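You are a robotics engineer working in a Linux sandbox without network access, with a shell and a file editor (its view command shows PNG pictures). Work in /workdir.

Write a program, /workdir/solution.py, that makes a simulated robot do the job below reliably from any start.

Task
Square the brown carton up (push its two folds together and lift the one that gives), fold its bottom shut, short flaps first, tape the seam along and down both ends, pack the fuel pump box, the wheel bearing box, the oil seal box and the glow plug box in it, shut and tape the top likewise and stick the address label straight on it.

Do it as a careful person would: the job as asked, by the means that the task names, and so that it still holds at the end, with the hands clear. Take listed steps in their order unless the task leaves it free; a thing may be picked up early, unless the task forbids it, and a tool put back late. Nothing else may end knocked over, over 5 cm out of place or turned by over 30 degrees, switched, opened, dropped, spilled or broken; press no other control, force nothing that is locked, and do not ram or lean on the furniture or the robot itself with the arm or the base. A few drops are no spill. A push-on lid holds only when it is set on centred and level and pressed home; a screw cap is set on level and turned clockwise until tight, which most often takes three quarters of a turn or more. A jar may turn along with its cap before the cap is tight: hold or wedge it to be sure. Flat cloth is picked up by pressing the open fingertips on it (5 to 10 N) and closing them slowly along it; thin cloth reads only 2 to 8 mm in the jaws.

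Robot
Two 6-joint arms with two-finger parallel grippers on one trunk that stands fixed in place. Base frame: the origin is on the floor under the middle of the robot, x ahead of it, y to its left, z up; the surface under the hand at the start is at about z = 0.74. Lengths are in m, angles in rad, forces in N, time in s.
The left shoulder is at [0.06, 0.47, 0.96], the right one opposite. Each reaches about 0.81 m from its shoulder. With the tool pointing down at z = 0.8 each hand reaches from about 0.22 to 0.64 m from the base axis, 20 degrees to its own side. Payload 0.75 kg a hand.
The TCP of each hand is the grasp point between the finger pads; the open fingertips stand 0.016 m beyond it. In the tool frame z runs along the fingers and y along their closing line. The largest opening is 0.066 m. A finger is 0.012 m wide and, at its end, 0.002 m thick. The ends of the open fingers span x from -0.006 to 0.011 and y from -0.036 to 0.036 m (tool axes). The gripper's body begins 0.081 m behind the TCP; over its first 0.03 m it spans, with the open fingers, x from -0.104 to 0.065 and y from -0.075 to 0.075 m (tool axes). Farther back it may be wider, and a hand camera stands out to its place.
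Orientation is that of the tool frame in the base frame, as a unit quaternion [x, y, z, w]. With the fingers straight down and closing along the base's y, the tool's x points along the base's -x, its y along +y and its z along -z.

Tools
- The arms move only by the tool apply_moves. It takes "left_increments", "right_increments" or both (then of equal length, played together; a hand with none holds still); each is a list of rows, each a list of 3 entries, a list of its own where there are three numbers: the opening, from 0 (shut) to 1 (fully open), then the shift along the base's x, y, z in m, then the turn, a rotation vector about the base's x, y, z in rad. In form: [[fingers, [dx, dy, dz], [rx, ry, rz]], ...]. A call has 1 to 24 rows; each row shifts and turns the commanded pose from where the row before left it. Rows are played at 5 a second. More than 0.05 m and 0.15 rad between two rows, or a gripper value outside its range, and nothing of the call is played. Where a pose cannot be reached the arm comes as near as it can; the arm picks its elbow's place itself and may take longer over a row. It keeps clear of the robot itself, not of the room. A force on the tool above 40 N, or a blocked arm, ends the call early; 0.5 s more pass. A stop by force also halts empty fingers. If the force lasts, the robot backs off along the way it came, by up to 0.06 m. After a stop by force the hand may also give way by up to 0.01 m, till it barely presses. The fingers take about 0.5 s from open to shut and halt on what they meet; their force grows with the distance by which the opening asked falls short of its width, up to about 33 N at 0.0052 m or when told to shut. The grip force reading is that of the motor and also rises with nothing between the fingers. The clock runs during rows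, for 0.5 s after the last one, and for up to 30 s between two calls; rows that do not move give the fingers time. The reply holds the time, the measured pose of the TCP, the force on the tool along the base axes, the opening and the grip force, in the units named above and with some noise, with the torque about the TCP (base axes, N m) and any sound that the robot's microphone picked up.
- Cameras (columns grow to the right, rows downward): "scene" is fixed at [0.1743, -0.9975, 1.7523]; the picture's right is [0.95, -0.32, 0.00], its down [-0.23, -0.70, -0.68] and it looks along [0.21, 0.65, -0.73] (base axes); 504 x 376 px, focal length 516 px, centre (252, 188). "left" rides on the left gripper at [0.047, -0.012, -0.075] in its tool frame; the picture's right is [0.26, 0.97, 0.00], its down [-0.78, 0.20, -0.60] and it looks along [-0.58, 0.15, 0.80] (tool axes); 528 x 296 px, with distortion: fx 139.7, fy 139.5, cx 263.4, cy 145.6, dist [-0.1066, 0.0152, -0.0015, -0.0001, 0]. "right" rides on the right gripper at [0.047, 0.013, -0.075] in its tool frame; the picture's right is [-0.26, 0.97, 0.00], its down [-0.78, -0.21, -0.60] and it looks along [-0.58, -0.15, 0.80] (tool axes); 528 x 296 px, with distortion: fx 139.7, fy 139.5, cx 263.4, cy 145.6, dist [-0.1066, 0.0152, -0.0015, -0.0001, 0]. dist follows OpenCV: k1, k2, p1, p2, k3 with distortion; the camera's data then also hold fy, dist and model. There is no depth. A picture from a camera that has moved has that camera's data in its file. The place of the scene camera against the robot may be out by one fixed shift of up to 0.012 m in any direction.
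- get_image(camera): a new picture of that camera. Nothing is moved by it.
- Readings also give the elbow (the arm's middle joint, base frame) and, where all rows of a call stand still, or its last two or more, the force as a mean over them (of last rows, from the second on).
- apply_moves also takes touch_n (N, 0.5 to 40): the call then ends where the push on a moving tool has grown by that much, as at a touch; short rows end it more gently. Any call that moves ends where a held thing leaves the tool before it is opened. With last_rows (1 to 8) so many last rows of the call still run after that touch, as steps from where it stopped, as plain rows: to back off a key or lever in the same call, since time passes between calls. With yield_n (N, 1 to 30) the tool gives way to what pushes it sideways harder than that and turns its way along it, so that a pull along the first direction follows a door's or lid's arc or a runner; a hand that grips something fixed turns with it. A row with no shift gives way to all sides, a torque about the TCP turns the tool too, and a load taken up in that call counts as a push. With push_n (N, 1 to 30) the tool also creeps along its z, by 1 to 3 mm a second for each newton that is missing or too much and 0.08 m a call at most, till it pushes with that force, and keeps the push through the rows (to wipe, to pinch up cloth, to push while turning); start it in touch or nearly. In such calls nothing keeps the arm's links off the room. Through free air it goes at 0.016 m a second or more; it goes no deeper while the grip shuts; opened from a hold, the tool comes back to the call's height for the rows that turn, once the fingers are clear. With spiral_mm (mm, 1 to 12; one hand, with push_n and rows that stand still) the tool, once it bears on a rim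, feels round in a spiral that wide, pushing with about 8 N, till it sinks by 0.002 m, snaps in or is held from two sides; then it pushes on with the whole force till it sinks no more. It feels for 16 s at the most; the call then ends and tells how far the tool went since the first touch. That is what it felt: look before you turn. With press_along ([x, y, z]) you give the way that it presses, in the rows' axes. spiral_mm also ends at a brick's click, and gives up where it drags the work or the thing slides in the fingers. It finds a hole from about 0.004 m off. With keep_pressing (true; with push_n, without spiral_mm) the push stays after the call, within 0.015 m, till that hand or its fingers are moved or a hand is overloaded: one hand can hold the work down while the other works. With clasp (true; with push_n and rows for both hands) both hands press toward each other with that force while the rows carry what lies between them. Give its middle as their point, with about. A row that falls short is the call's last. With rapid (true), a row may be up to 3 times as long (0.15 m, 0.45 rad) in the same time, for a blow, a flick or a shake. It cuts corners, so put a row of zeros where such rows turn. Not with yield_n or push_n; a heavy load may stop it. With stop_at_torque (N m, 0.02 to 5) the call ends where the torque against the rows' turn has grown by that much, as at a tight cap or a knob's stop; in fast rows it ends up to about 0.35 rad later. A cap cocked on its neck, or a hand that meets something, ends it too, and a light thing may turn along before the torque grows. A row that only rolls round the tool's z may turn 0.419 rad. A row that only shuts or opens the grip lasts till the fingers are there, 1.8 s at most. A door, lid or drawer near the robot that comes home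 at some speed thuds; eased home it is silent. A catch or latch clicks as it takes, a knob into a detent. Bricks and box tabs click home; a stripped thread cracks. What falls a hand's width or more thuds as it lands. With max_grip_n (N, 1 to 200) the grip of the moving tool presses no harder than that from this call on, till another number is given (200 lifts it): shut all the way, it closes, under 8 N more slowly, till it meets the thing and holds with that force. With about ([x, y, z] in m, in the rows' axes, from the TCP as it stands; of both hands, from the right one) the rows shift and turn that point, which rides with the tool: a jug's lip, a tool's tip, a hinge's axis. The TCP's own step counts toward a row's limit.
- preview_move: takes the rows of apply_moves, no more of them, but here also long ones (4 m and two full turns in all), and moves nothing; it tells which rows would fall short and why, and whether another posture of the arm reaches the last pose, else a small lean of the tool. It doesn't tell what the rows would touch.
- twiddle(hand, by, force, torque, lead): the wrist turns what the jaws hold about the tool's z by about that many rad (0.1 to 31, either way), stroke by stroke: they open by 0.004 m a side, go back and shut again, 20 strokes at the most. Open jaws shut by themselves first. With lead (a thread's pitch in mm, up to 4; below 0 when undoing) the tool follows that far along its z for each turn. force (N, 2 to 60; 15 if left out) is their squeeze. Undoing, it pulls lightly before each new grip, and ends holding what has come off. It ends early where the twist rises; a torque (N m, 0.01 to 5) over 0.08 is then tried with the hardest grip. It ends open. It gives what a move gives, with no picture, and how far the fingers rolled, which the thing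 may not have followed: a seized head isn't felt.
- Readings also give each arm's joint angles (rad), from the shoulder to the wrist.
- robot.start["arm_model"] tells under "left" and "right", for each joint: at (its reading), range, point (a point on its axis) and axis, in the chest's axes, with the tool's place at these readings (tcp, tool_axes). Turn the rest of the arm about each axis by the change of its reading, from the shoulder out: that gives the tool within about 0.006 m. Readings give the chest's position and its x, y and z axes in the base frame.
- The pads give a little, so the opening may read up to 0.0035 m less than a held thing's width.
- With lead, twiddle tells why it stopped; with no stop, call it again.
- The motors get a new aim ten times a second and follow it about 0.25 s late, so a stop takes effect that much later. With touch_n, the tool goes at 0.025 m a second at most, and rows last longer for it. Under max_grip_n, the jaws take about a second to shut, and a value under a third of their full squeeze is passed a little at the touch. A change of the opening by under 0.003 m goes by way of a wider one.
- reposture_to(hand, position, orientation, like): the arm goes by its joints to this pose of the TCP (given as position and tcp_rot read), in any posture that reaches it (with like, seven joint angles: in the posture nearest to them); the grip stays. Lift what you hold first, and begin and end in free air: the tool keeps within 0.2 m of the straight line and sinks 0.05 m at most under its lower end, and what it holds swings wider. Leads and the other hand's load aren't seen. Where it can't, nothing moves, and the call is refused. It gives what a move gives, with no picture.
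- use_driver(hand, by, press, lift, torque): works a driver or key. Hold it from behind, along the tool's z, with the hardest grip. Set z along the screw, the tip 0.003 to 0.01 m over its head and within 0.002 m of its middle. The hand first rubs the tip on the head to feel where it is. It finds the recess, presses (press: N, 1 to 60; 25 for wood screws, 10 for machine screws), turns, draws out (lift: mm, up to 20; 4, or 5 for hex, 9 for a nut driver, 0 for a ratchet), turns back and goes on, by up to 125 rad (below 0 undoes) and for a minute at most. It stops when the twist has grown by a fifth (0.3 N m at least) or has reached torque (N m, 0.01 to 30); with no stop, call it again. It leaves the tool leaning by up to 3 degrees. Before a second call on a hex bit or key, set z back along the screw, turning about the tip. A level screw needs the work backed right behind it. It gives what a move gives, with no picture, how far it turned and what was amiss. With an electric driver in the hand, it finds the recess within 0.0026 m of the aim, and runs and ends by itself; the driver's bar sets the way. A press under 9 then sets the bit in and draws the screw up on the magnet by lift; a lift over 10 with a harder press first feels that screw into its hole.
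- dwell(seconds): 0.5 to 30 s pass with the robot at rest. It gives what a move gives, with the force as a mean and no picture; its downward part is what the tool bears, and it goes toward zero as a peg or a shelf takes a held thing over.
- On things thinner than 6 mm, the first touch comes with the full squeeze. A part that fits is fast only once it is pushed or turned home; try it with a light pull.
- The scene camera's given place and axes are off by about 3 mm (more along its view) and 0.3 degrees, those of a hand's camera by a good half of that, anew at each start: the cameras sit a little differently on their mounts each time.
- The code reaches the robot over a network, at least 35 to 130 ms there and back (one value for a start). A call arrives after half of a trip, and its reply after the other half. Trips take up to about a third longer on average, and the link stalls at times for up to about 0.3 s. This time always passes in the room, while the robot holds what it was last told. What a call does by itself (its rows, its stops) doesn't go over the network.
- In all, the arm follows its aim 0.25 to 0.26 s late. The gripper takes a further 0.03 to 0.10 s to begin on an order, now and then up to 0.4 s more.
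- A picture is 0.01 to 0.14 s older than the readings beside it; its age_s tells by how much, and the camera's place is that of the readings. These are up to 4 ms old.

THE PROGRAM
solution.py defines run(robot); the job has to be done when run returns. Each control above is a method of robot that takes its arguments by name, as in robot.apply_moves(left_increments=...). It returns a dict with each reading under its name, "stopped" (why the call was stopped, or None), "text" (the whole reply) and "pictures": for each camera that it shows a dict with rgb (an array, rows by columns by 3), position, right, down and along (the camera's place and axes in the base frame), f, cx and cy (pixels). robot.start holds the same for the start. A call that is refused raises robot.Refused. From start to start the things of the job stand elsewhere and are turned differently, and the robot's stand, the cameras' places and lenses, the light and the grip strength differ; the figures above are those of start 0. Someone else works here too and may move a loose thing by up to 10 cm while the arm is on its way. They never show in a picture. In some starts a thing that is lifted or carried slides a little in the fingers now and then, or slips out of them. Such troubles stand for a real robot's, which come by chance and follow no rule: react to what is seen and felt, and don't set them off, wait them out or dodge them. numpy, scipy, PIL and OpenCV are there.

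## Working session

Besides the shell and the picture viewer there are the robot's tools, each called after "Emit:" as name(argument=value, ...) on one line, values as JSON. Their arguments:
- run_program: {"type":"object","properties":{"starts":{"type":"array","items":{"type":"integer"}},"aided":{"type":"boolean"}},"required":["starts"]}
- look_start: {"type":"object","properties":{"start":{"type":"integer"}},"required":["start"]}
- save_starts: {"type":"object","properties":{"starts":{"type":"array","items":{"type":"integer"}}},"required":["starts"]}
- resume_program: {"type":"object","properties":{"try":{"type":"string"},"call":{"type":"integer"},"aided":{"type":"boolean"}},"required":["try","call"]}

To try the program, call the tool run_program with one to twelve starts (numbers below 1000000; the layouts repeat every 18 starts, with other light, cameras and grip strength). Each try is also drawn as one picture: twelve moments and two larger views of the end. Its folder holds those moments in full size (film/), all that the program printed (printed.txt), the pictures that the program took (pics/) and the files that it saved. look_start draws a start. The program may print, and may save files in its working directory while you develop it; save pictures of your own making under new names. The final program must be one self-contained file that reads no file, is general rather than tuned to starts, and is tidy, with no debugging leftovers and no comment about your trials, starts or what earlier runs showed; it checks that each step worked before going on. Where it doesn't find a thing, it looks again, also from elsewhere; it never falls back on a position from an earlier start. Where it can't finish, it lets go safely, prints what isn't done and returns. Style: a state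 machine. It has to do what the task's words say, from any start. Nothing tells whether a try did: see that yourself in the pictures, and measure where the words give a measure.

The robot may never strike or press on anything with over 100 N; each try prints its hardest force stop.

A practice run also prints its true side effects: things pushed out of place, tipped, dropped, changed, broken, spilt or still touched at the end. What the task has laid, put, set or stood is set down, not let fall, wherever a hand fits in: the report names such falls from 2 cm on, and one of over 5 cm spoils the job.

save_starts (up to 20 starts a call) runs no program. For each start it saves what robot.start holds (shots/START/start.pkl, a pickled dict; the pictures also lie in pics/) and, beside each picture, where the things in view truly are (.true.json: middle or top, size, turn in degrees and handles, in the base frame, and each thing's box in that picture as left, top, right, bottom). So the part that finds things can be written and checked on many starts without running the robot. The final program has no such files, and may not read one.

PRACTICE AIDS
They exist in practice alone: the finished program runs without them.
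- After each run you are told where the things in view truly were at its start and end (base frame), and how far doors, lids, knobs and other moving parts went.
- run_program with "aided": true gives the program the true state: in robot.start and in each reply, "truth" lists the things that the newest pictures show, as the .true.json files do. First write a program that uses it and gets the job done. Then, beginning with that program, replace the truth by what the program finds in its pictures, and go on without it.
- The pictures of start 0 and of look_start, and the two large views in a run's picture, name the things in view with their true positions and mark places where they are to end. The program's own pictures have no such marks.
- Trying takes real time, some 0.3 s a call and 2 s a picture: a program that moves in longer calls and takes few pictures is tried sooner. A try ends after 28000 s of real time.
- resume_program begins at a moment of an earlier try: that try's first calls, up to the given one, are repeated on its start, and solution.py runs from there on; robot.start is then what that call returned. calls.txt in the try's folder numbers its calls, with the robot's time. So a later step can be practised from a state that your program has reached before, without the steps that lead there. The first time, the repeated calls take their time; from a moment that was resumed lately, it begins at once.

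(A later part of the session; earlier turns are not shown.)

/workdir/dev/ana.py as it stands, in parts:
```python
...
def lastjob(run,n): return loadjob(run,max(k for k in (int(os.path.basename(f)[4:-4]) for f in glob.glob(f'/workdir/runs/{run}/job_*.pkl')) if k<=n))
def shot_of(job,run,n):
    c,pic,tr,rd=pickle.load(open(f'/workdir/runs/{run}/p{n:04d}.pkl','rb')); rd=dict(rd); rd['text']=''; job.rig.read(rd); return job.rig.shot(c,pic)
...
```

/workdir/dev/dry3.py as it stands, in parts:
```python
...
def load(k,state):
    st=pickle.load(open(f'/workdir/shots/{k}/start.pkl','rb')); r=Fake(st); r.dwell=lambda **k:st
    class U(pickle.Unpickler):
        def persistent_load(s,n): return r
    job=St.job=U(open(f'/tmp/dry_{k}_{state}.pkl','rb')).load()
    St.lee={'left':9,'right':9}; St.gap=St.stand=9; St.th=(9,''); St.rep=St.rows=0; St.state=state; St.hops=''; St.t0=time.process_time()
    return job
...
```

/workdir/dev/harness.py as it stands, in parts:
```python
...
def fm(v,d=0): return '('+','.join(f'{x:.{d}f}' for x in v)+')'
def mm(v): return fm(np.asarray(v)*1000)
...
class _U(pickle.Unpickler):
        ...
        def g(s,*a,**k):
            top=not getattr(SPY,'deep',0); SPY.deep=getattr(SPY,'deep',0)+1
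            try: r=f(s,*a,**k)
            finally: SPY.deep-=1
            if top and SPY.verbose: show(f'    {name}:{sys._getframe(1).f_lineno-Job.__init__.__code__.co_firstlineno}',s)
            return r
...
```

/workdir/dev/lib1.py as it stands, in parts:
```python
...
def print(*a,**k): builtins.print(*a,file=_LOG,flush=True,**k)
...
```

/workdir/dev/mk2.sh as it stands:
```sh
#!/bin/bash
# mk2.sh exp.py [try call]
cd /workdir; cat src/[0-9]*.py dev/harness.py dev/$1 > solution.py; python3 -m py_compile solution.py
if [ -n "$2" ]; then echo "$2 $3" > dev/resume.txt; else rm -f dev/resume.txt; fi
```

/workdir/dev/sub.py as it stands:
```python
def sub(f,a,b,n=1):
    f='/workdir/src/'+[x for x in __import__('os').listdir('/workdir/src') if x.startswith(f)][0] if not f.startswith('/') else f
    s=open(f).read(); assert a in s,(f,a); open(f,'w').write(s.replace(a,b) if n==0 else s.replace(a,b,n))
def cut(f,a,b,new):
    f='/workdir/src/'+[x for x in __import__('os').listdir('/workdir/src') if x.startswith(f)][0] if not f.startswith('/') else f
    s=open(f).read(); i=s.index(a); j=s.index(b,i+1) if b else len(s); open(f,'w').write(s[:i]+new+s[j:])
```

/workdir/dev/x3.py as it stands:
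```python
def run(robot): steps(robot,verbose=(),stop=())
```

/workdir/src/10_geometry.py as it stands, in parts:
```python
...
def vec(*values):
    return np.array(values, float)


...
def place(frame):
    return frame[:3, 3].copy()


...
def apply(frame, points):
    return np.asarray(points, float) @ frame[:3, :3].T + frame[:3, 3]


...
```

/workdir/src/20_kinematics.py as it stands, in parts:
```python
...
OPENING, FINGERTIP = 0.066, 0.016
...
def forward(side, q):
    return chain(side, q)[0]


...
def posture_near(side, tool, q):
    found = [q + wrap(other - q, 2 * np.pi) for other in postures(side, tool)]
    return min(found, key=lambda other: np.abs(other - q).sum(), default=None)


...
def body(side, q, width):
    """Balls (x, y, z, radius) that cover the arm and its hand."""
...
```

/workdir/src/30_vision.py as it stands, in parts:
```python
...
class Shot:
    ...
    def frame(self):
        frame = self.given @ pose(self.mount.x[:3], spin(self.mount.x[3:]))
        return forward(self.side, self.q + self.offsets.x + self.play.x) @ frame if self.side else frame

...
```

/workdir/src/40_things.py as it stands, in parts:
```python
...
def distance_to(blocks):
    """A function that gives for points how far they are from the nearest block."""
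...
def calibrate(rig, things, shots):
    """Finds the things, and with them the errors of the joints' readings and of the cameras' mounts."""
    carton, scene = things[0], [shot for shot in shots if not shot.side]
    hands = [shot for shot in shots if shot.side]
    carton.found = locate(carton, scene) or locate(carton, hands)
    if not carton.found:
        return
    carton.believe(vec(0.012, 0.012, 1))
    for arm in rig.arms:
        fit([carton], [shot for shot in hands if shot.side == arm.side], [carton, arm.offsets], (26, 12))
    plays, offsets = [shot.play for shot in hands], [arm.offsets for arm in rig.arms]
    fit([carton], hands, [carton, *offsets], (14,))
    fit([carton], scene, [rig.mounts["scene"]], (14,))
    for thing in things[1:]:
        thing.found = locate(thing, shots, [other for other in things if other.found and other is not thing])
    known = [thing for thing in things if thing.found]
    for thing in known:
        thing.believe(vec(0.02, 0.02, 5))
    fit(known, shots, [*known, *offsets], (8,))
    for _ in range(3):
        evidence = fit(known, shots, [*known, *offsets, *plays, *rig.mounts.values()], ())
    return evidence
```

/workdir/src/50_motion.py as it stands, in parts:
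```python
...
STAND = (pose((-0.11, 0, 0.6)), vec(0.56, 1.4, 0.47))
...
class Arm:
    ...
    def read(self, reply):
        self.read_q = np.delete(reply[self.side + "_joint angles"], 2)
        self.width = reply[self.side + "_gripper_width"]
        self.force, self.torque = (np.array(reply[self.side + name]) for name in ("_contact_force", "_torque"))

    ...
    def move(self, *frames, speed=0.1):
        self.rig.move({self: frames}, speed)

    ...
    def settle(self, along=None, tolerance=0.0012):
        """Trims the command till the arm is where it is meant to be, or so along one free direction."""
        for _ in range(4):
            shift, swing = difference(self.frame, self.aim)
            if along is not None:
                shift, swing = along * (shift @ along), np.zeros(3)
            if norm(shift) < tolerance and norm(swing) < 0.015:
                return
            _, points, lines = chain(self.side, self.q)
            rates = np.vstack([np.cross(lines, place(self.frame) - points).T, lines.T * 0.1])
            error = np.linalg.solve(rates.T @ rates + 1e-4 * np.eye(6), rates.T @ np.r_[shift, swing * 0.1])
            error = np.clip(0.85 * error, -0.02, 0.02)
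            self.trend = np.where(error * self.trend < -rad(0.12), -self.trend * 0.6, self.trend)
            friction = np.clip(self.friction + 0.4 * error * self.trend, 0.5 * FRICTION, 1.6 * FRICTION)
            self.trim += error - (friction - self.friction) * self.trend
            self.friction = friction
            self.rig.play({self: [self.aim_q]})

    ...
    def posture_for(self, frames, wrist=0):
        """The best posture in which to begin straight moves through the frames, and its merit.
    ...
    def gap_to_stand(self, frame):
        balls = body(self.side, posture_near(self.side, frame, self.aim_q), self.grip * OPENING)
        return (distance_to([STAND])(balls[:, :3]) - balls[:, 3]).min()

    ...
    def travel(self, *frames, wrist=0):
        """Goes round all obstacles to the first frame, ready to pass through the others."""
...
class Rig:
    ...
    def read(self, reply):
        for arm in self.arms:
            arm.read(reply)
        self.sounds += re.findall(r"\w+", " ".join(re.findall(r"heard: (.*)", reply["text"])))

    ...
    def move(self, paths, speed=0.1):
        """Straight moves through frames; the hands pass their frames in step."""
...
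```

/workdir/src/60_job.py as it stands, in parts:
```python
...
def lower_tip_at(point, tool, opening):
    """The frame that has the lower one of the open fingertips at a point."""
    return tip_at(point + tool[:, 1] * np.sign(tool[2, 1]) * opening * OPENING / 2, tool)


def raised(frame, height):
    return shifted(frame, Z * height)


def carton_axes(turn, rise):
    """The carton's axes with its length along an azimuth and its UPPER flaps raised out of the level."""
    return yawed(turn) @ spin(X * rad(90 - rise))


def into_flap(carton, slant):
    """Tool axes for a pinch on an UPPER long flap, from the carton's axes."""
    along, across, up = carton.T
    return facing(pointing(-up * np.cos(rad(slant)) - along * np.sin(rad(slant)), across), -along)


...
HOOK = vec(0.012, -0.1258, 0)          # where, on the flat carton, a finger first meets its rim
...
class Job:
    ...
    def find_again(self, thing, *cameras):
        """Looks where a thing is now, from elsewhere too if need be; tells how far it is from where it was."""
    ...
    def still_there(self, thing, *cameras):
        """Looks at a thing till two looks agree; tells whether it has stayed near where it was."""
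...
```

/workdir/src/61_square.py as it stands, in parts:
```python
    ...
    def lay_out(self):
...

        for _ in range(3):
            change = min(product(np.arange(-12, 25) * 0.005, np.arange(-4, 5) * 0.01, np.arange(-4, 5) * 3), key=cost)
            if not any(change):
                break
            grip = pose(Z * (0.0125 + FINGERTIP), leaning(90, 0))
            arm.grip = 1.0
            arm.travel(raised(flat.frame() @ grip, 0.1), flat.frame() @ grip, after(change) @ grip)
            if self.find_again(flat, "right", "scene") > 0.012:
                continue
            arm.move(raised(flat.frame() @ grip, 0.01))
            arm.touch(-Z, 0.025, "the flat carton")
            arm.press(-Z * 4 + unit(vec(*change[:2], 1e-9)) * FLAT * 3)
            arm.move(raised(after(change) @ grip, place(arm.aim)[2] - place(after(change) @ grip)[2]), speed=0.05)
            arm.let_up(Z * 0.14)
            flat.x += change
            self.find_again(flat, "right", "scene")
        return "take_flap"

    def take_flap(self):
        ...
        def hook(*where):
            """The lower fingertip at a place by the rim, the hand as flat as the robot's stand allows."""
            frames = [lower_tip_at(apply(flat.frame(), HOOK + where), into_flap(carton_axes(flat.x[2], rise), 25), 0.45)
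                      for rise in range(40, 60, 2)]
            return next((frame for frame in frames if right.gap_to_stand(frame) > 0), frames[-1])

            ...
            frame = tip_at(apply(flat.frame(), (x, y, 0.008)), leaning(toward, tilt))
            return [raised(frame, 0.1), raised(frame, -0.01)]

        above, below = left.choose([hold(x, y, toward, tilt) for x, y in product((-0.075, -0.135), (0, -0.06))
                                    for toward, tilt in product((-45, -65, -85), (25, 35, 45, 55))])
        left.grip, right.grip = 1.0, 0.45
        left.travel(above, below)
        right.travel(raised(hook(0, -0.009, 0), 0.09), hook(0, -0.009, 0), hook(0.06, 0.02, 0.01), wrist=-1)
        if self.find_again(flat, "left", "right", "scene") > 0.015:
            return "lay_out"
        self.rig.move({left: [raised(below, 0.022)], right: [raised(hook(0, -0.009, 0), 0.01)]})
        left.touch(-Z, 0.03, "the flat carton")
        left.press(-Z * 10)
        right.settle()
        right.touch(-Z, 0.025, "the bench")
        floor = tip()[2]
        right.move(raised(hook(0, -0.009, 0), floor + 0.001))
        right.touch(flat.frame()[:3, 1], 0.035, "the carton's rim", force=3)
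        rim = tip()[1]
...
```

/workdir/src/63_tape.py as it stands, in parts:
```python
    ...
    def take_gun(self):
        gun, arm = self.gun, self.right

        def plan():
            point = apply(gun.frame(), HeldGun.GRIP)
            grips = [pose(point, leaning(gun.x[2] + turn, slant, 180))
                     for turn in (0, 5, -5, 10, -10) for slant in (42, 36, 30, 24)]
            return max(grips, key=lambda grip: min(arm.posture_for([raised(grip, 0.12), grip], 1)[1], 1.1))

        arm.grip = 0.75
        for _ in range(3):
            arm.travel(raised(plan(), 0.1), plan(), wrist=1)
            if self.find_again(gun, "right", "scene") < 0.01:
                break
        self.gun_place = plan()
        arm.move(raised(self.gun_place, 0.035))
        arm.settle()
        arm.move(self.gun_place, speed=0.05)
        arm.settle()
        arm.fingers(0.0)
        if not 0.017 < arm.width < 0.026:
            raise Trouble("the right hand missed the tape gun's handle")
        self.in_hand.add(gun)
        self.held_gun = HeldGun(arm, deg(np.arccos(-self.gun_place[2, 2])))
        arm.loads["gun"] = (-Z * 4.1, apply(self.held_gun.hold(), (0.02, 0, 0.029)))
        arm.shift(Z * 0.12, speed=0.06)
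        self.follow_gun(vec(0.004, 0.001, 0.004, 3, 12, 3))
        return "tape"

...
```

```bash
cd /workdir; cat src/10_geometry.py src/20_kinematics.py src/30_vision.py
```

```text
"""Sets up, packs, tapes and labels a carton with two arms.

The program is a state machine (class Job, at the end). It rests on three layers: a model
of the arms, a fit of simple shapes to the edges in the pictures, and moves that make up
for the arms' sag and friction. Lengths are in m, forces in N, and named angles in degrees.
"""
import re
from functools import lru_cache
from itertools import product

import cv2
import numpy as np
from scipy.spatial.transform import Rotation

# ---------------------------------------------------------------- geometry

X, Y, Z = np.eye(3)
FLAT = np.array([1.0, 1.0, 0.0])
rad, deg, norm, inv = np.radians, np.degrees, np.linalg.norm, np.linalg.inv


def vec(*values):
    return np.array(values, float)


def first(items):
    return items[0]


def level(points, height):
    return np.column_stack([points, np.full(len(points), height)])


def unit(v):
    return np.asarray(v, float) / norm(v)


def wrap(angle, period=360.0):
    return (angle + period / 2) % period - period / 2


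def heading(angle):
    return vec(np.cos(rad(angle)), np.sin(rad(angle)), 0)


def azimuth(v):
    return deg(np.arctan2(v[1], v[0]))


def spin(rotvec):
    return cv2.Rodrigues(np.asarray(rotvec, float))[0]


def rotvec(matrix):
    return Rotation.from_matrix(matrix).as_rotvec()


def yawed(angle):
    return spin(Z * rad(angle))


def pose(place=(0, 0, 0), axes=np.eye(3)):
    matrix = np.eye(4)
    matrix[:3, :3], matrix[:3, 3] = axes, place
    return matrix


def place(frame):
    return frame[:3, 3].copy()


def axes(frame):
    return frame[:3, :3].copy()


def shifted(frame, shift):
    return pose(place(frame) + shift, axes(frame))


def turned(frame, turn, centre):
    """The frame after a turn (a matrix) about a point."""
    return pose(centre + turn @ (place(frame) - centre), turn @ axes(frame))


def apply(frame, points):
    return np.asarray(points, float) @ frame[:3, :3].T + frame[:3, 3]


def difference(start, end):
    """Shift and rotation vector that lead from one frame to another."""
    return place(end) - place(start), rotvec(axes(end) @ axes(start).T)


def between(start, end, step, turn):
    """Evenly spaced frames that lead to the end, the start left out."""
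    shift, swing = difference(start, end)
    count = int(np.ceil(max(norm(shift) / step, norm(swing) / turn, 1e-9)))
    return [pose(place(start) + shift * k / count, spin(swing * k / count) @ axes(start))
            for k in range(1, count + 1)]


def pointing(fingers, closing):
    """Tool axes from the direction of the fingers and, roughly, their closing line."""
    z = unit(fingers)
    y = unit(closing - z * (closing @ z))
    return np.column_stack([np.cross(y, z), y, z])


def leaning(toward, tilt, roll=0.0):
    """Tool axes with the fingers swung out of the vertical toward an azimuth."""
    return yawed(toward) @ spin(-Y * rad(tilt)) @ np.diag([-1.0, 1, -1]) @ yawed(roll)


def facing(tool, camera_side):
    """The same grip, rolled by half a turn if that brings the camera to the given side."""
    return tool if tool[:, 0] @ camera_side > 0 else tool @ yawed(180)


# ---------------------------------------------------------------- the arms' model

SIDES = {"left": -1.0, "right": 1.0}
SHOULDERS = {"left": vec(0.06, 0.47, 0.96), "right": vec(0.06, -0.47, 0.96)}
UPPER_ARM, CRANK, FOREARM, HAND = np.hypot(0.3, 0.06), np.arctan2(0.06, 0.3), 0.3, 0.2
LIMITS = np.array([[-3.054, -1.815, 0.035, -3.054, -1.832, -3.054],
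                   [3.054, 1.221, 3.106, 3.054, 2.199, 3.054]])
OPENING, FINGERTIP = 0.066, 0.016
BULK = 30                                            # so many of an arm's balls come before its fingers


def chain(side, q):
    """The tool's frame, with a point on each joint's axis and that axis."""
    sign, frame, points, lines = SIDES[side], np.eye(3), [SHOULDERS[side]] * 2, []
    for joint, line in enumerate((Z * sign, Y, Y, Z * sign, Y, Z * sign)):
        lines.append(frame @ line)
        frame = frame @ spin(line * q[joint])
        if joint == 1:
            points.append(points[0] + frame @ vec(0.06, 0, 0.3))
        elif joint == 2:
            points += [points[2] + frame[:, 2] * FOREARM] * 3
    return pose(points[3] + frame[:, 2] * HAND, frame), np.array(points), np.array(lines)


def forward(side, q):
    return chain(side, q)[0]


def postures(side, tool):
    """The joint angles that give a tool frame, limits aside: none, or one for each wrist."""
    sign, wrist = SIDES[side], place(tool) - tool[:3, 2] * HAND - SHOULDERS[side]
    cosine = (wrist @ wrist - UPPER_ARM ** 2 - FOREARM ** 2) / (2 * UPPER_ARM * FOREARM)
    if abs(cosine) > 1:
        return []
    swing, bend = np.arctan2(wrist[1], wrist[0]), np.arccos(cosine)
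    lean = (np.arctan2(norm(wrist[:2]), wrist[2])
            - np.arctan2(FOREARM * np.sin(bend), UPPER_ARM + FOREARM * cosine))
    m = (spin(Z * swing) @ spin(Y * (lean + bend))).T @ axes(tool)
    return [vec(sign * swing, lean - CRANK, bend + CRANK, sign * np.arctan2(k * m[1, 2], k * m[0, 2]),
                k * np.arccos(np.clip(m[2, 2], -1, 1)), sign * np.arctan2(k * m[2, 1], -k * m[2, 0]))
            for k in (1, -1)]


def posture_near(side, tool, q):
    found = [q + wrap(other - q, 2 * np.pi) for other in postures(side, tool)]
    return min(found, key=lambda other: np.abs(other - q).sum(), default=None)


def leeway(q):
    """How far a posture is from the joint limits and from a straight wrist or elbow."""
    return min((q - LIMITS[0]).min(), (LIMITS[1] - q).min(), abs(q[4]), q[2] - CRANK)


def leeway_along(side, q, frames):
    """The least leeway on straight moves through the frames; below 0 where they fail."""
    least, last = leeway(q), forward(side, q)
    for frame in frames:
        for step in between(last, frame, 0.03, 0.1):
            q = posture_near(side, step, q)
            if q is None or least < 0:
                return -1.0
            least = min(least, leeway(q))
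        last = frame
    return least


def body(side, q, width):
    """Balls (x, y, z, radius) that cover the arm and its hand."""
    tool, points, _ = chain(side, q)
    balls = [(0, y, -0.096, 0.03) for y in np.linspace(-0.055, 0.055, 5)]
    balls += [(0.05, 0, -0.085, 0.025), (-0.045, 0, -0.12, 0.028), (-0.085, 0, -0.125, 0.033),
              (0, 0, -0.14, 0.038), (0, 0, -0.2, 0.045)]
    balls += [(k * 0.014, j * (width / 2 + 0.022), -0.07, 0.016) for k in (1, -1) for j in (1, -1)]
    for z, radius in ((0.011, 0.005), (0.002, 0.007), (-0.01, 0.009), (-0.025, 0.012),
                      (-0.043, 0.016), (-0.065, 0.02)):
        balls += [(0, k * (width / 2 + radius * 0.8), z, radius) for k in (1, -1)]
    balls = np.array(balls)
    balls[:, :3] = apply(tool, balls[:, :3])
    links = np.vstack([np.linspace(points[1], points[2], 8), np.linspace(points[2], points[3], 8)])
    return np.vstack([np.column_stack([links, np.full(len(links), 0.04)]), balls])


# ---------------------------------------------------------------- fitting shapes to pictures

class Unknown:
    """Numbers to be estimated, with what is believed of them beforehand."""

    def __init__(self, value, spread=0.0):
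        self.x = np.array(value, float)
        self.believe(spread)

    def believe(self, spread):
        self.mean, self.spread = self.x.copy(), np.broadcast_to(spread, self.x.shape).astype(float)


@lru_cache
def pixel_rays(lens, width, height):
    """Unit rays, in the camera's axes, of every second pixel."""
    fx, fy, cx, cy, k1, k2 = lens[:6]
    x, y = np.meshgrid((np.arange(0, width, 2) + 0.5 - cx) / fx, (np.arange(0, height, 2) + 0.5 - cy) / fy)
    true, seen = np.linspace(0, 3, 300), np.hypot(x, y) + 1e-9
    scale = np.interp(seen, true * (1 + k1 * true ** 2 + k2 * true ** 4), true) / seen
    rays = np.dstack([x * scale, y * scale, np.ones_like(x)])
    return (rays / norm(rays, axis=2, keepdims=True)).astype(np.float32)


class Shot:
    """One picture. Its camera's frame follows the calibration."""

    def __init__(self, picture, mount, balls, arm=None):
        self.rgb = np.asarray(picture["rgb"], np.uint8)
        self.size = vec(*self.rgb.shape[1::-1])
        self.given = pose(picture["position"], np.column_stack([picture[k] for k in ("right", "down", "along")]))
        self.lens = (picture["f"], picture.get("fy", picture["f"]), picture["cx"], picture["cy"],
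                     *picture.get("dist", [0] * 5)[:4])
        self.mount, self.side = mount, arm and arm.side
        self.unknowns = [mount]
        if arm:
            self.q, self.offsets, self.play = arm.read_q, arm.offsets, Unknown(np.zeros(6), JOINT_PLAY)
            self.given = inv(forward(arm.side, self.q)) @ self.given
            self.unknowns += [self.offsets, self.play]
        image = self.rgb.astype(np.float32)
        self.smooth = cv2.GaussianBlur(image, (0, 0), 0.6)
        self.level = cv2.GaussianBlur(image.mean(2), (0, 0), 2.5) + 25
        self.hsv = cv2.cvtColor(self.smooth / 255, cv2.COLOR_RGB2HSV)
        self.robot, self.matches = self.robot_depth(balls), {}

    def frame(self):
        frame = self.given @ pose(self.mount.x[:3], spin(self.mount.x[3:]))
        return forward(self.side, self.q + self.offsets.x + self.play.x) @ frame if self.side else frame

    def pixels(self, local):
        """Pixels of points that are given in the camera's axes."""
        fx, fy, cx, cy, k1, k2, p1, p2 = self.lens
        depth = np.maximum(local[..., 2], 1e-4)
        x, y = local[..., 0] / depth, local[..., 1] / depth
        r2 = np.minimum(x * x + y * y, 30)
        gain = 1 + k1 * r2 + k2 * r2 * r2
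        return np.stack([(x * gain + 2 * p1 * x * y + p2 * (r2 + 2 * x * x)) * fx + cx,
                         (y * gain + 2 * p2 * x * y + p1 * (r2 + 2 * y * y)) * fy + cy], -1)

    def project(self, points):
        return self.pixels(apply(inv(self.frame()), points))

    @staticmethod
    def sample(image, pixels):
        grid = np.asarray(pixels, np.float32).reshape(-1, pixels.shape[-2], 2)
        values = cv2.remap(image, grid, None, cv2.INTER_LINEAR, borderMode=cv2.BORDER_REPLICATE)
        return values.reshape(pixels.shape[:-1] + image.shape[2:])

    def robot_depth(self, balls):
        """For each pixel, how far away the robot is if that is what it shows."""
        rays = pixel_rays(self.lens, *self.size)
        depth = np.full(rays.shape[:2], 9.0, np.float32)
        for centre, radius in zip(apply(inv(self.frame()), balls[:, :3]), balls[:, 3]):
            distance = norm(centre)
            if distance > radius * 1.05:
                cone = min(np.arcsin(radius / distance) * 1.5 + 0.03, 1.5)
                hit = rays @ (centre / distance).astype(np.float32) > np.cos(cone)
                depth[hit] = np.minimum(depth[hit], distance)
        depth = cv2.resize(depth, self.rgb.shape[1::-1], interpolation=cv2.INTER_NEAREST)
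        colourful = np.ptp(self.smooth, axis=2) > 24
        grey = ((self.hsv[..., 2] < 0.45) & ~colourful).astype(np.uint8)
        grey = cv2.dilate(cv2.morphologyEx(grey, cv2.MORPH_OPEN, np.ones((3, 3))), np.ones((7, 7)))
        return np.where(grey > 0, depth, np.float32(9))

    def shows(self, local, pixels):
        """Whether points lie in the picture and in front of the robot."""
        inside = (pixels > 2).all(-1) & (pixels < self.size - 3).all(-1) & (local[..., 2] > 0.015)
        return inside & (self.sample(self.robot, pixels) > norm(local, axis=-1))

    def colour(self, name):
        """From 0 to 1, how well each pixel matches a named colour."""
        if name not in self.matches:
            match = 1.0
            for channel, (low, high, soft) in enumerate(COLOURS[name]):
                off = self.hsv[..., channel] - (low + high) / 2
                off = wrap(off) if channel == 0 else off
                match = match * np.clip(((high - low) / 2 - np.abs(off)) / soft + 0.5, 0, 1)
            self.matches[name] = match.astype(np.float32)
        return self.matches[name]

    def look_at(self, image, points):
        """An image's values at points of the room, and which of the points can be seen."""
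        local = apply(inv(self.frame()), points)
        pixels = self.pixels(local)
        return self.sample(image, pixels), self.shows(local, pixels)


JOINT_PLAY = rad(vec(0.12, 0.1, 0.12, 0.3, 0.3, 0.25))
ANY_HUE = (-400, 400, 1)
COLOURS = {"red": ((-15, 12, 5), (0.33, 2, 0.15), (0.2, 2, 0.1)),
           "orange": ((20, 40, 4), (0.72, 2, 0.08), (0.45, 2, 0.15)),
           "yellow": ((38, 68, 4), (0.45, 2, 0.15), (0.35, 2, 0.15)),
           "green": ((80, 175, 15), (0.17, 2, 0.1), (0.15, 2, 0.08)),
           "blue": ((200, 255, 10), (0.25, 2, 0.15), (0.22, 2, 0.1)),
           "tan": ((28, 46, 4), (0.2, 0.68, 0.08), (0.5, 2, 0.2)),
           "brown": ((12, 46, 5), (0.3, 0.85, 0.1), (0.15, 2, 0.1)),
           "white": (ANY_HUE, (-1, 0.2, 0.08), (0.6, 2, 0.15)),
           "dark": (ANY_HUE, (-1, 2, 0.1), (-1, 0.33, 0.12))}


def hidden(eye, points, faces):
    """Which points lie behind one of the faces (each a corner and two sides)."""
    corner, a, b = faces[:, 0], faces[:, 1], faces[:, 2]
    normal, rays = np.cross(a, b), points - eye
    depth = ((corner - eye) * normal).sum(1) / (rays @ normal.T + 1e-15)
    behind = (depth > 0) & (depth < 1 - 0.004 / norm(rays, axis=1, keepdims=True))
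    for dual in (np.cross(b, normal), np.cross(normal, a)):
        dual = dual / (normal * normal).sum(1, keepdims=True)
        share = ((eye - corner) * dual).sum(1) + depth * (rays @ dual.T)
        behind &= (share > 0) & (share < 1)
    return behind.any(1)


def slopes(function, unknowns, free):
    """The derivatives of a function by all free numbers; it depends on the given unknowns only."""
    value = function()
    result = np.zeros((len(free),) + value.shape)
    for row, (unknown, index) in enumerate(free):
        if unknown in unknowns:
            unknown.x[index] += 1e-5
            result[row] = (function() - value) / 1e-5
            unknown.x[index] -= 1e-5
    return value, result


class Evidence:
    """The contrast across each visible piece of edge, and how the free numbers move that piece.

    Steps of the free numbers are counted in units of their spread."""
    PITCH = 0.5

    def __init__(self, things, shots, unknowns, reach, others=()):
        self.free = [(u, i) for u in unknowns for i in np.flatnonzero(u.spread)]
        self.spread = vec(*[u.spread[i] for u, i in self.free])
        self.start = vec(*[u.x[i] - u.mean[i] for u, i in self.free]) / self.spread
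        self.offsets = np.arange(-reach, reach + 0.01, self.PITCH)
        shapes = [slopes(thing.edges, [thing], self.free) for thing in things]
        edges, motion = np.concatenate([s[0] for s in shapes]), np.concatenate([s[1] for s in shapes], 1)
        faces = np.concatenate([thing.faces() for thing in (*things, *others)])
        parts = [self.measure(shot, edges, motion, faces) for shot in shots]
        self.shot = np.repeat(np.arange(len(shots)), [len(part[0]) for part in parts])
        self.edge, self.pixels, self.slope, self.contrast = (np.concatenate(p) for p in zip(*parts))
        self.slope *= self.spread

    def measure(self, shot, edges, motion, faces):
        view, swing = slopes(lambda: inv(shot.frame()), shot.unknowns, self.free)
        share = np.linspace(0, 1, 61)[1::2]
        points = edges[:, None, 0] + share[:, None] * (edges[:, None, 1] - edges[:, None, 0])
        local = apply(view, points)
        pixels = shot.pixels(local)
        run = np.cumsum(norm(np.gradient(pixels, axis=1), axis=2), 1) / 3.5 + 0.5
        edge, at = np.nonzero((np.diff(np.floor(run), axis=1, prepend=0) > 0) & shot.shows(local, pixels))
        seen = ~hidden(place(shot.frame()), points[edge, at], faces)
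        edge, at = edge[seen], at[seen]
        points, local, pixels = points[edge, at], local[edge, at], pixels[edge, at]
        if not len(edge):
            return edge, pixels, np.zeros((0, len(self.free))), np.zeros((0, len(self.offsets)))
        lens = np.stack([shot.pixels(local + d * 1e-5) - pixels for d in (X, Y, Z)], -1) / 1e-5
        along = np.einsum("nij,nj->ni", lens, (edges[edge, 1] - edges[edge, 0]) @ axes(view).T)
        along /= norm(along, axis=1, keepdims=True) + 1e-12
        across = along[:, ::-1] * [-1, 1]
        weight = share[at, None]
        moves = (motion[:, edge, 0] * (1 - weight) + motion[:, edge, 1] * weight) @ axes(view).T
        moves += np.einsum("fij,nj->fni", swing[:, :3, :3], points) + swing[:, None, :3, 3]
        slope = np.einsum("ni,nij,fnj->nf", across, lens, moves, optimize=True)
        steps = np.arange(self.offsets[0] - 1, self.offsets[-1] + 1.01, self.PITCH)
        line = pixels[:, None] + across[:, None] * steps[:, None]
        profile = sum(shot.sample(shot.smooth, line + along[:, None] * k) for k in (-3, -1, 1, 3)) / 4
        change, line = profile[:, 4:] - profile[:, :-4], line[:, 2:-2]
        tint = change - change.mean(2, keepdims=True)
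        contrast = (norm(change, axis=2) + 2 * norm(tint, axis=2)) / shot.sample(shot.level, line)
        around = cv2.blur(contrast, (15, 1), borderType=cv2.BORDER_REFLECT)
        contrast = contrast ** 2 / (contrast ** 2 + (0.08 + 1.2 * around) ** 2)
        return edge, pixels, slope, np.where(shot.shows(local[:, None], line), contrast, 0.2)

    def score(self, steps, contrast):
        index = np.rint(steps @ self.slope.T / self.PITCH).astype(int) + len(self.offsets) // 2
        values = contrast[np.arange(len(contrast)), np.clip(index, 0, len(self.offsets) - 1)]
        return values.sum(1) - 1.5 * ((self.start + steps) ** 2).sum(1)

    def search(self, width):
        """The best step that a random search finds."""
        random, count = np.random.default_rng(0), len(self.free)
        contrast = cv2.GaussianBlur(cv2.dilate(self.contrast, np.ones((1, 3))), (7, 1), 1.5)
        contrast[:, [0, -1]] = 0.15
        steps = random.normal(size=(3000, count)) * width * random.random((3000, 1)) ** 0.5
        steps[0] = 0
        for _ in range(14):
            best = steps[np.argsort(-self.score(steps, contrast))[:25]]
            noise = random.normal(size=(600, count)) * width * 0.05 ** random.random((600, 1))
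            noise *= random.random((600, count)) < random.uniform(0.1, 0.8, (600, 1))
            steps = np.vstack([best, np.repeat(best, 24, 0) + noise])
        return best[0]

    def polish(self, step):
        """The step that lays the edges on the nearest ridges of contrast."""
        ridges = self.contrast ** 4
        for blur in np.geomspace(1.5, 0.7, 10):
            near = ridges * np.exp(-0.5 * ((self.offsets - (self.slope @ step)[:, None]) / blur) ** 2)
            total = near.sum(1) + 1e-9
            weighted = self.slope.T * (0.5 * total / (total + 0.1))
            step = np.linalg.solve(weighted @ self.slope + np.eye(len(step)),
                                   weighted @ (near @ self.offsets / total) - self.start)
        return step

    def take(self, step):
        for (unknown, index), change in zip(self.free, step * self.spread):
            unknown.x[index] += change

    def support(self):
        """For each piece of edge, the contrast right at it."""
        return self.contrast[:, np.abs(self.offsets) < 0.9].max(1)

    def quality(self):
        return self.support().sum() / (len(self.edge) + 5)


def fit(things, shots, unknowns, reaches=(16, 8), others=()):
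    """Adjusts the unknowns till the things' edges lie on those in the pictures."""
    for stage, reach in enumerate((*reaches, 5)):
        evidence = Evidence(things, shots, unknowns, reach, others)
        if len(evidence.edge):
            step = evidence.search(0.4 ** stage) if stage < len(reaches) else np.zeros(len(evidence.free))
            evidence.take(evidence.polish(step))
    return Evidence(things, shots, [], 5, others)
```

```bash
cd /workdir; cat dev/dry2.py dev/drypatch.py dev/dryall.sh dev/shown.sh dev/sub.py dev/ana.py; cat dev/layouts.py | head -30
```

```text
"""kinematic dry run: python dry2.py layouts... ; perfect tracking, no vision"""
import glob,json,pickle,sys,time,os,traceback
exec(''.join(open(f).read() for f in sorted(glob.glob('/workdir/src/[0-9]*.py'))))
_o=open('/workdir/dev/offl.py').read().split('\n'); exec('\n'.join(_o[2:]))
WORLD=pickle.load(open('/workdir/dev/world.pkl','rb')) if os.path.exists('/workdir/dev/world.pkl') else {}
class St: pass
def note(rig,arms):
    for a in arms:
        a.read_q=a.aim_q.copy(); a.width=max(a.grip*OPENING,getattr(a,'fakew',0.0024))
        St.lee[a.side]=min(St.lee[a.side],leeway(a.aim_q))
    b=[a.balls(a.aim_q) for a in rig.arms]
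    e=[x[:42] for x in b] if St.state in('square_up','turn_over','stand_up') else b
    St.gap=min(St.gap,(norm(e[0][:,None,:3]-e[1][:,:3],axis=2)-e[0][:,None,3]-e[1][:,3]).min())
    if St.state in('square_up','stand_up'): b=e
    d=distance_to([STAND]); St.stand=min(St.stand,min((d(x[:,:3])-x[:,3]).min() for x in b))
    j=St.job; ts=[t for t in j.standing() if t is not j.carton and t is not j.flat and t not in j.packed and t is not getattr(j,'target',None)]
    for t in ts:
        d=distance_to(t.blocks()); g=min((d(x[:,:3])-x[:,3]).min() for x in b)
        if g<St.th[0]: St.th=(g,t.name[:4])
def play(s,joints):
    for qs in zip(*joints.values()):
        for a,q in zip(joints,qs): a.aim_q=np.array(q)
        note(s,joints); St.rows+=1
Rig.play=play; Rig.send=lambda s,c:None
def rep(s,q): s.aim_q=q; s.read_q=q.copy(); St.rep+=1
Arm.reposture=rep; Arm.settle=lambda *a,**k:None
def feel(s,d,limit,*a,**k): s.shift(d*limit*0.45); return True
Arm.feel=feel
Job.follow=lambda *a,**k:None; Job.find_again=lambda *a,**k:0.0; Job.look=lambda *a:[]
if os.path.exists('/workdir/dev/drypatch.py'): exec(open('/workdir/dev/drypatch.py').read())
def dry(k,verbose):
    st=pickle.load(open(f'/workdir/shots/{k}/start.pkl','rb')); job=St.job=Job(Fake(st)); th=truth_of(k); job.rig.robot.dwell=lambda **k:st
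    job.eye=np.array(st['pictures']['scene']['position']); job.edge=bench_edge([job.rig.shot('scene',st['pictures']['scene'])])
    for t in job.things:
        x=true_x(t,th); x=WORLD.get(k,{}).get(t.name) if x is None else x
        t.found=True; t.x=np.array(x if x is not None else (0.5,-0.55,8) if t is job.gun else (0.79,-0.2,-90),float)
    for a in job.rig.arms: a.aim_q=a.read_q=a.posture_for([pose((0.36,-0.27*SIDES[a.side],1.03),leaning(0,10))])[0]
    state='lay_out'; out=f'{k} edge {job.edge:.3f}: '; n=0
    while hasattr(job,state) and n<60:
        St.lee={'left':9,'right':9}; St.gap=St.stand=9; St.th=(9,''); St.rep=St.rows=0; St.state=state; n+=1
        try: nx=getattr(job,state)()
        except Trouble as e: out+=f'\n   !! {state}: {e} line {[f.lineno for f in traceback.extract_tb(e.__traceback__)][1]}'; break
        if verbose or min(St.lee.values())<0.08 or St.gap<0.012 or St.stand<0.0 or St.th[0]<0.008:
            out+=f"\n   {state}: lee {min(St.lee['left'],1):.2f} {min(St.lee['right'],1):.2f} arms {min(St.gap,1)*1000:.0f} stand {min(St.stand,1)*1000:.0f} {St.th[1]} {min(St.th[0],1)*1000:.0f} rep {St.rep} rows {St.rows}"
        if nx=='fold_short' and state=='stand_up': out+=f' at {mm(place(job.carton.frame())[:2])} flat {mm(job.flat.x[:2])}'
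        state=nx
    print(out,flush=True)
if __name__=='__main__':
    v='-v' in sys.argv
    for k in [int(a) for a in sys.argv[1:] if a!='-v'] or range(18): dry(k,v)
labellog=gunlog=truth=show=lambda *a,**k:None
fit=lambda *a,**k:None
_f=Arm.fingers
def _fingers(s,o):
    s.fakew={'take_gun':0.0216}.get(St.state,0.0024) if s.side=='right' else 0.0024; _f(s,o)
Arm.fingers=_fingers
if os.environ.get('Q'):
    _t=Arm.travel
    def _travel(s,*f,**k):
        g=s.posture_for(f,k.get('wrist',0))
        if St.state in os.environ['Q'].split(','): print('  travel',St.state,s.side,fm(s.aim_q,2),'->',g[0] is not None and fm(g[0],2),f'{g[1]:.2f}',mm(place(f[0])))
        return _t(s,*f,**k)
    Arm.travel=_travel
log=lambda *a,**k:None
def _torque(s):
    f,p=s.loads.get('press',(np.zeros(3),np.zeros(3))); return np.cross(axes(s.aim)@p,f)*1.3
Arm.torque=property(_torque,lambda s,v:None)
_ct=Job.check_tape
def _check(s):
    try: _ct(s)
    except Trouble: raise
    return 'take_label' if s.upright else 'turn_over'
Job.check_tape=_check
terr=lambda *a:''
def locate(*a,**k): a[0].quality=1; return True
_pk=Job.pick
def _pick(s,arm,box,grip):
    s.target=box; St.hops=getattr(St,'hops','')+f' {box.name.split()[1][:4]}:{arm.side[0]}{deg(np.arccos(-grip[2,2])):.0f}'; return _pk(s,arm,box,grip)
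Job.pick=_pick; Job.check_hold=lambda *a:None
_st=Job.standing
_fs=Job.fold_short
def _fold(s):
    if s.upright: print('   hops',St.hops,'cpu %.0f'%(time.process_time()-St.t0)); St.hops=''
    else: St.t0=time.process_time()
    return _fs(s)
Job.fold_short=_fold
class _Ev:
    def quality(s): return 1
fit=lambda *a,**k:_Ev(); Thing.likeness=lambda *a:1; sketch=lambda *a:0
Job.check_label=lambda s:'done'
#!/bin/bash
cd /workdir; python3 dev/dry2.py $V 0 1 2 3 4 5 6 7 8 > /tmp/d1.txt 2>&1 & python3 dev/dry2.py $V 9 10 11 12 13 14 15 16 17 > /tmp/d2.txt 2>&1; wait; cat /tmp/d1.txt /tmp/d2.txt > /tmp/d.txt
python3 - "$1" <<'PY'
import re,sys
out=''
for l in open('/tmp/d.txt'):
    if ' edge ' in l: out+='\n'+l.split()[0]+':'
    elif re.search(sys.argv[1]+'|!!|Error',l): out+=' '+re.sub(r' rows \d+.*| at \(.*','',l.strip())+' |'
print(out)
PY
#!/bin/bash
# logs of all starts of the last run call
cd /workdir/runs; n=$(ls | tail -1 | cut -d_ -f1)
for d in ${n}_*; do echo "##### $d"; grep -E "${3:-.}" $d/log.txt | cut -c1-${2:-170} | tail -n ${1:-60}; tail -n 3 $d/printed.txt | cut -c1-200; done
def sub(f,a,b,n=1):
    f='/workdir/src/'+[x for x in __import__('os').listdir('/workdir/src') if x.startswith(f)][0] if not f.startswith('/') else f
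    s=open(f).read(); assert a in s,(f,a); open(f,'w').write(s.replace(a,b) if n==0 else s.replace(a,b,n))
def cut(f,a,b,new):
    f='/workdir/src/'+[x for x in __import__('os').listdir('/workdir/src') if x.startswith(f)][0] if not f.startswith('/') else f
    s=open(f).read(); i=s.index(a); j=s.index(b,i+1) if b else len(s); open(f,'w').write(s[:i]+new+s[j:])
import sys
import glob,pickle,os
src=''.join(open(f).read() for f in sorted(glob.glob('/workdir/src/[0-9]*.py')))
h=open('/workdir/dev/harness.py').read().replace("_LOG=open('log.txt','w')","_LOG=sys.stdout")
exec(src+h)
class U(_U):
    def persistent_load(s,n): return None if n=='SPY' else globals()[n]
def loadjob(run,n): return U(open(f'/workdir/runs/{run}/job_{n}.pkl','rb')).load()[0]
def lastjob(run,n): return loadjob(run,max(k for k in (int(os.path.basename(f)[4:-4]) for f in glob.glob(f'/workdir/runs/{run}/job_*.pkl')) if k<=n))
def shot_of(job,run,n):
    c,pic,tr,rd=pickle.load(open(f'/workdir/runs/{run}/p{n:04d}.pkl','rb')); rd=dict(rd); rd['text']=''; job.rig.read(rd); return job.rig.shot(c,pic)
def draw(shot,things,name,sc=2,others=()):
    ev=Evidence(things,[shot],[],5,others); im=cv2.resize(shot.rgb[...,::-1],None,fx=sc,fy=sc,interpolation=cv2.INTER_CUBIC)
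    for u,s in zip(ev.pixels,ev.support() if len(ev.edge) else []): cv2.circle(im,tuple(np.round((u+0.5)*sc-0.5).astype(int)),1,(0,255,0) if s>0.5 else (255,0,255),-1)
    cv2.imwrite(name,im)
def truecarton(run,n):
    f=pickle.load(open(f'/workdir/runs/{run}/f{n:04d}.pkl','rb'))
    t=Carton(np.eye(4),0); t.x[6:]=f[3][1]; t.hanging=False; t.put(f[3][0]); return t
import sys,json,glob; sys.path.insert(0,'/workdir/dev')
from cam import *
P=[];res=0.003
x0,x1,y0,y1=0.15,0.8,-0.75,0.42
for k in range(18):
    f=glob.glob(f'shots/{k}/pics/*scene.png')[0]; im,c=load(f)
    o=topview(im,c,0.74,x0,x1,y0,y1,res,grid=0)
    px=lambda p:(int((y1-p[1])/res),int((x1-p[0])/res))
    th={}
    for g in glob.glob(f'shots/{k}/pics/*.true.json'):
        t=json.load(open(g)); t=t.get('things',t)
        for x in t: th[x['name']]=x
    for n,x in th.items():
        if 'size' in x and 'centre' in x and 'carton' not in n:
            a=np.radians(x['yaw']); u=np.array([np.cos(a),np.sin(a)]); v=np.array([-u[1],u[0]]); s=x['size']
            cv2.polylines(o,[np.array([px(np.array(x['centre'][:2])+u*i*s[0]/2+v*j*s[1]/2) for i,j in((1,1),(1,-1),(-1,-1),(-1,1))])],True,(255,255,0),1)
    for y in(0,): cv2.line(o,px((x0,y)),px((x1,y)),(0,255,0),1)
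    for x in(0.3,0.5): cv2.line(o,px((x,y0)),px((x,y1)),(0,255,0),1)
    cv2.putText(o,str(k),(3,16),0,0.6,(0,255,255),2); P.append(cv2.copyMakeBorder(o,1,1,1,1,0))
while len(P)%4: P.append(P[0]*0)
cv2.imwrite('v/out.png',np.vstack([np.hstack(P[i:i+4]) for i in range(0,len(P),4)]))
```

```bash
cd /workdir; tail -n 12 runs/062_start12/log.txt | cut -c1-260; tail -n 5 runs/062_start12/calls.txt | cut -c1-300; tail -n 5 runs/062_start12/printed.txt | cut -c1-400; ls runs/062_start12 | head -30; cat > /tmp/a.py <<'E'
exec(open('/workdir/dev/ana.py').read())
j=lastjob('062_start12',45); r=j.right
print(j.flat.x,j.edge)
flat=j.flat
for rise in range(40,62,2):
    f=lower_tip_at(apply(flat.frame(), HOOK + vec(0,-0.009,0)), into_flap(carton_axes(flat.x[2], rise), 25), 0.45)
    q,m=r.posture_for([raised(f,0.09),f],-1); r.aim_q=q; r.grip=0.45
    o=[]
    for h in (0.09,0.07,0.05,0.03,0.01,0):
        b=body('right',posture_near('right',raised(f,h),q),0.03); g=distance_to([STAND])(b[:,:3])-b[:,3]; o.append(f'{g.min()*1000:.0f}@{g.argmin()}')
    print(rise,mm(place(f)),o,fm(q,2))
E
python3 /tmp/a.py
```

```text
   (-2.6,-0.4,0.5,6.1,0.3,1.2) (-1.2,-0.4,0.4,4.0,-1.3,-3.1)
   edge 0.19500000000000006
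=== lay_out at call 31 t=46 cpu=15
  again #34 brown carton moved 1 q0.60 at(350,-247)248 err(3,3,0)
  again #45 brown carton moved 2 q0.62 at(437,-206)254 err(3,3,-0)
=== take_flap at call 45 t=77 cpu=18
  again #54 brown carton moved 1 q0.58 at(438,-207)254 err(4,3,0)
      NOTE #55 right hand out of reach, approached as far as the arm can: row 3 (row 3: the arm would meet the robot's body; short by 0.016 m and 0.0 rad)
TROUBLE take_flap a move was cut short: out of reach
 #55 l (410,-56,809) e(0,0,0) r(0,0,0) F(0,-1,1) w66.1 lee0.33
 #55 r (305,-190,818) e(0,0,0) r(0,0,0) F(-1,1,1) w30.1 lee0.54
   TRUTH trouble #58 o(435,-210,746) az-106 w(-0.96,0.28,-0.00) th2 U(0,0,0,0) L(0,0,0,0)
54 88.6 s get_image
55 90.3 s apply_moves
56 90.4 s get_image
57 90.5 s get_image
58 90.6 s get_image
calls.pkl
calls.txt
film
film.png
job_31.pkl
job_45.pkl
log.txt
p0003.pkl
p0005.pkl
p0008.pkl
p0010.pkl
p0012.pkl
p0014.pkl
p0016.pkl
p0020.pkl
p0022.pkl
p0024.pkl
p0026.pkl
p0029.pkl
p0031.pkl
p0033.pkl
p0034.pkl
p0044.pkl
p0045.pkl
p0052.pkl
p0053.pkl
p0054.pkl
p0056.pkl
p0057.pkl
p0058.pkl
[ 4.37287872e-01 -2.06310891e-01  2.53751525e+02] 0.19500000000000006
40 (301,-186,761) ['7@16', '-6@16', '-8@16', '-8@16', '-11@24', '-16@24'] (1.24,0.23,2.47,1.33,-0.76,1.37)
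42 (302,-186,761) ['10@16', '-3@16', '-7@16', '-7@16', '-7@16', '-11@24'] (1.22,0.21,2.47,1.34,-0.72,1.36)
44 (303,-187,761) ['14@16', '-0@16', '-6@16', '-6@16', '-6@16', '-6@24'] (1.20,0.20,2.46,1.36,-0.68,1.34)
46 (303,-187,761) ['18@16', '3@16', '-4@16', '-4@16', '-4@16', '-4@16'] (1.18,0.18,2.46,1.37,-0.63,1.31)
48 (304,-187,761) ['21@16', '6@16', '-2@16', '-3@16', '-3@16', '-3@16'] (1.16,0.17,2.46,1.39,-0.59,1.29)
50 (305,-187,761) ['25@16', '10@16', '-0@16', '-1@16', '-1@16', '-1@16'] (1.14,0.15,2.45,1.42,-0.54,1.26)
52 (305,-187,761) ['29@16', '13@16', '3@16', '1@16', '1@16', '1@16'] (1.11,0.14,2.45,1.44,-0.50,1.23)
54 (306,-188,760) ['33@16', '17@16', '5@16', '3@16', '3@16', '3@16'] (1.09,0.13,2.44,1.48,-0.46,1.19)
56 (307,-188,760) ['37@16', '21@16', '9@16', '5@16', '5@16', '5@16'] (1.07,0.12,2.43,1.52,-0.42,1.14)
58 (307,-188,760) ['40@16', '24@16', '12@16', '7@16', '7@16', '7@16'] (1.05,0.11,2.43,1.58,-0.37,1.08)
60 (308,-188,760) ['44@16', '28@16', '15@16', '9@16', '9@16', '9@16'] (1.02,0.11,2.42,1.64,-0.34,1.01)
```

```bash
cd /workdir; cat > /tmp/a.py <<'E'
exec(open('/workdir/dev/ana.py').read())
for run in ('062_start12','062_start9','062_start1','068_start4'):
  try: calls=pickle.load(open(f'/workdir/runs/{run}/calls.pkl','rb'))
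  except Exception as e: print(run,e); continue
  o=[]
  for c in calls:
    q=posture_near(c[2],c[3],c[8]); b=body(c[2],q,0.03); g=distance_to([STAND])(b[:,:3])-b[:,3]
    o.append((round(g.min()*1000,1),int(g.argmin()),c[0],c[2]))
  print(run,sorted(o)[:6])
j=lastjob('062_start12',45); s=shot_of(j,'062_start12',56); r=j.right
for q in (r.read_q,r.q):
    b=body('right',q,0.03); g=distance_to([STAND])(b[:,:3])-b[:,3]; print(g.min(),g.argmin(),b[g.argmin()],place(forward('right',q)),g[16:26].round(3))
E
python3 /tmp/a.py; grep -h "robot's body" runs/*/log.txt | cut -c1-200 | sort | uniq -c | head
```

```text
062_start12 [(np.float64(85.0), 0, 1, 'right'), (np.float64(85.0), 0, 2, 'right'), (np.float64(85.0), 0, 4, 'right'), (np.float64(85.0), 0, 6, 'left'), (np.float64(85.0), 0, 7, 'left'), (np.float64(85.0), 0, 9, 'left')]
062_start9 [(np.float64(2.1), 25, 66, 'right'), (np.float64(4.6), 25, 67, 'right'), (np.float64(4.8), 25, 65, 'right'), (np.float64(7.6), 25, 68, 'right'), (np.float64(7.7), 25, 64, 'right'), (np.float64(10.1), 25, 69, 'right')]
062_start1 [Errno 2] No such file or directory: '/workdir/runs/062_start1/calls.pkl'
068_start4 [(np.float64(85.0), 0, 140, 'right'), (np.float64(85.0), 0, 141, 'left'), (np.float64(85.0), 0, 142, 'left'), (np.float64(85.0), 0, 143, 'left'), (np.float64(85.0), 0, 144, 'right'), (np.float64(85.0), 0, 145, 'right')]
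-0.00200610462250805 16 [ 0.19253328 -0.19309924  0.85161053  0.03      ] [ 0.29605292 -0.17454406  0.81725373] [-0.002  0.025  0.052  0.079  0.106  0.066  0.045  0.033  0.051  0.079]
0.004130727864189214 16 [ 0.1998249  -0.20148439  0.85159463  0.03      ] [ 0.30451546 -0.18952873  0.81786113] [0.004 0.031 0.058 0.084 0.111 0.073 0.049 0.035 0.054 0.08 ]
      1       NOTE #55 right hand out of reach, approached as far as the arm can: row 3 (row 3: the arm would meet the robot's body; short by 0.016 m and 0.0 rad)
      1       NOTE #66 right hand out of reach, approached as far as the arm can: row 1 (row 1: the arm would meet the robot's body; short by 0.012 m and 0.0 rad)
      1       NOTE right hand out of reach, approached as far as the arm can: row 1 (row 1: the arm would meet the robot's body; short by 0.012 m and 0.0 rad)
      1       NOTE right hand out of reach, approached as far as the arm can: row 5 (row 5: the arm would meet the robot's body; short by 0.016 m and 0.0 rad)
      1 -90 0 30 right hand would fall short: row 15, 16, 17, 18, 19, 20, 21, 22 (row 15: the arm would meet the robot's body; short by 0.006 m and 0.0 rad; no clear posture reaches the last pose from here)
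      1 -90 0 40 right hand would fall short: row 14, 15, 16, 17, 18, 19, 20, 21, 22 (row 14: the arm would meet the robot's body; short by 0.005 m and 0.0 rad; no clear posture reaches the last pose from her
      1 -90 0 50 right hand would fall short: row 12, 13, 14, 15, 16, 17, 18, 19, 20, 21, 22 (row 12: the arm would meet the robot's body; short by 0.006 m and 0.0 rad; no clear posture reaches the last pose 
      1 -90 30 30 right hand would fall short: row 16, 17, 18, 19, 20, 21, 22 (row 16: the arm would meet the robot's body; short by 0.013 m and 0.0 rad; no clear posture reaches the last pose from here)
      1 -90 30 40 right hand would fall short: row 14, 15, 16, 17, 18, 19, 20, 21, 22 (row 14: the arm would meet the robot's body; short by 0.013 m and 0.0 rad; no clear posture reaches the last pose from he
      1 -90 30 50 right hand would fall short: row 12, 13, 14, 15, 16, 17, 18, 19, 20, 21, 22 (row 12: the arm would meet the robot's body; short by 0.009 m and 0.0 rad; no clear posture reaches the last pose
```

```bash
cd /workdir; cat > /tmp/e.py <<'E'
exec(open('/workdir/dev/sub.py').read())
sub('50','''        balls = body(self.side, posture_near(self.side, frame, self.aim_q), self.grip * OPENING)
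''','''        """As the robot reckons it, from its own readings."""
        balls = body(self.side, posture_near(self.side, frame, self.aim_q) - self.offsets.x, self.grip * OPENING)
''')
sub('61','''                      for rise in range(40, 60, 2)]
            return next((frame for frame in frames if right.gap_to_stand(frame) > 0), frames[-1])''',
'''                      for rise in range(40, 66, 2)]
            return next((frame for frame in frames if right.gap_to_stand(frame) > 0.002), frames[-1])''')
sub('61','''        for _ in range(3):
            change =''','''        for _ in range(4):
            change =''')
sub('61','''            if self.find_again(flat, "right", "scene") > 0.012:
                continue
''','''            if not self.still_there(flat, "right", "scene"):
                continue
''')
sub('61','''        if self.find_again(flat, "left", "right", "scene") > 0.015:
            return "lay_out"
''','''        if not self.still_there(flat, "left", "right", "scene"):
            return "lay_out"
''')
cut('63','''        for _ in range(3):
            arm.travel(raised(plan(), 0.1)''','''        arm.move(self.gun_place, speed=0.05)''','''        arm.travel(raised(plan(), 0.1), plan(), wrist=1)
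        if not self.still_there(gun, "right", "scene"):
            return "take_gun"
        arm.move(raised(plan(), 0.04))
        arm.settle()
        if not self.still_there(gun, "right", "scene"):
            return "take_gun"
        self.gun_place = plan()
''')
E
python3 /tmp/e.py; dev/mk2.sh x3.py
```

```text
(no output)
```

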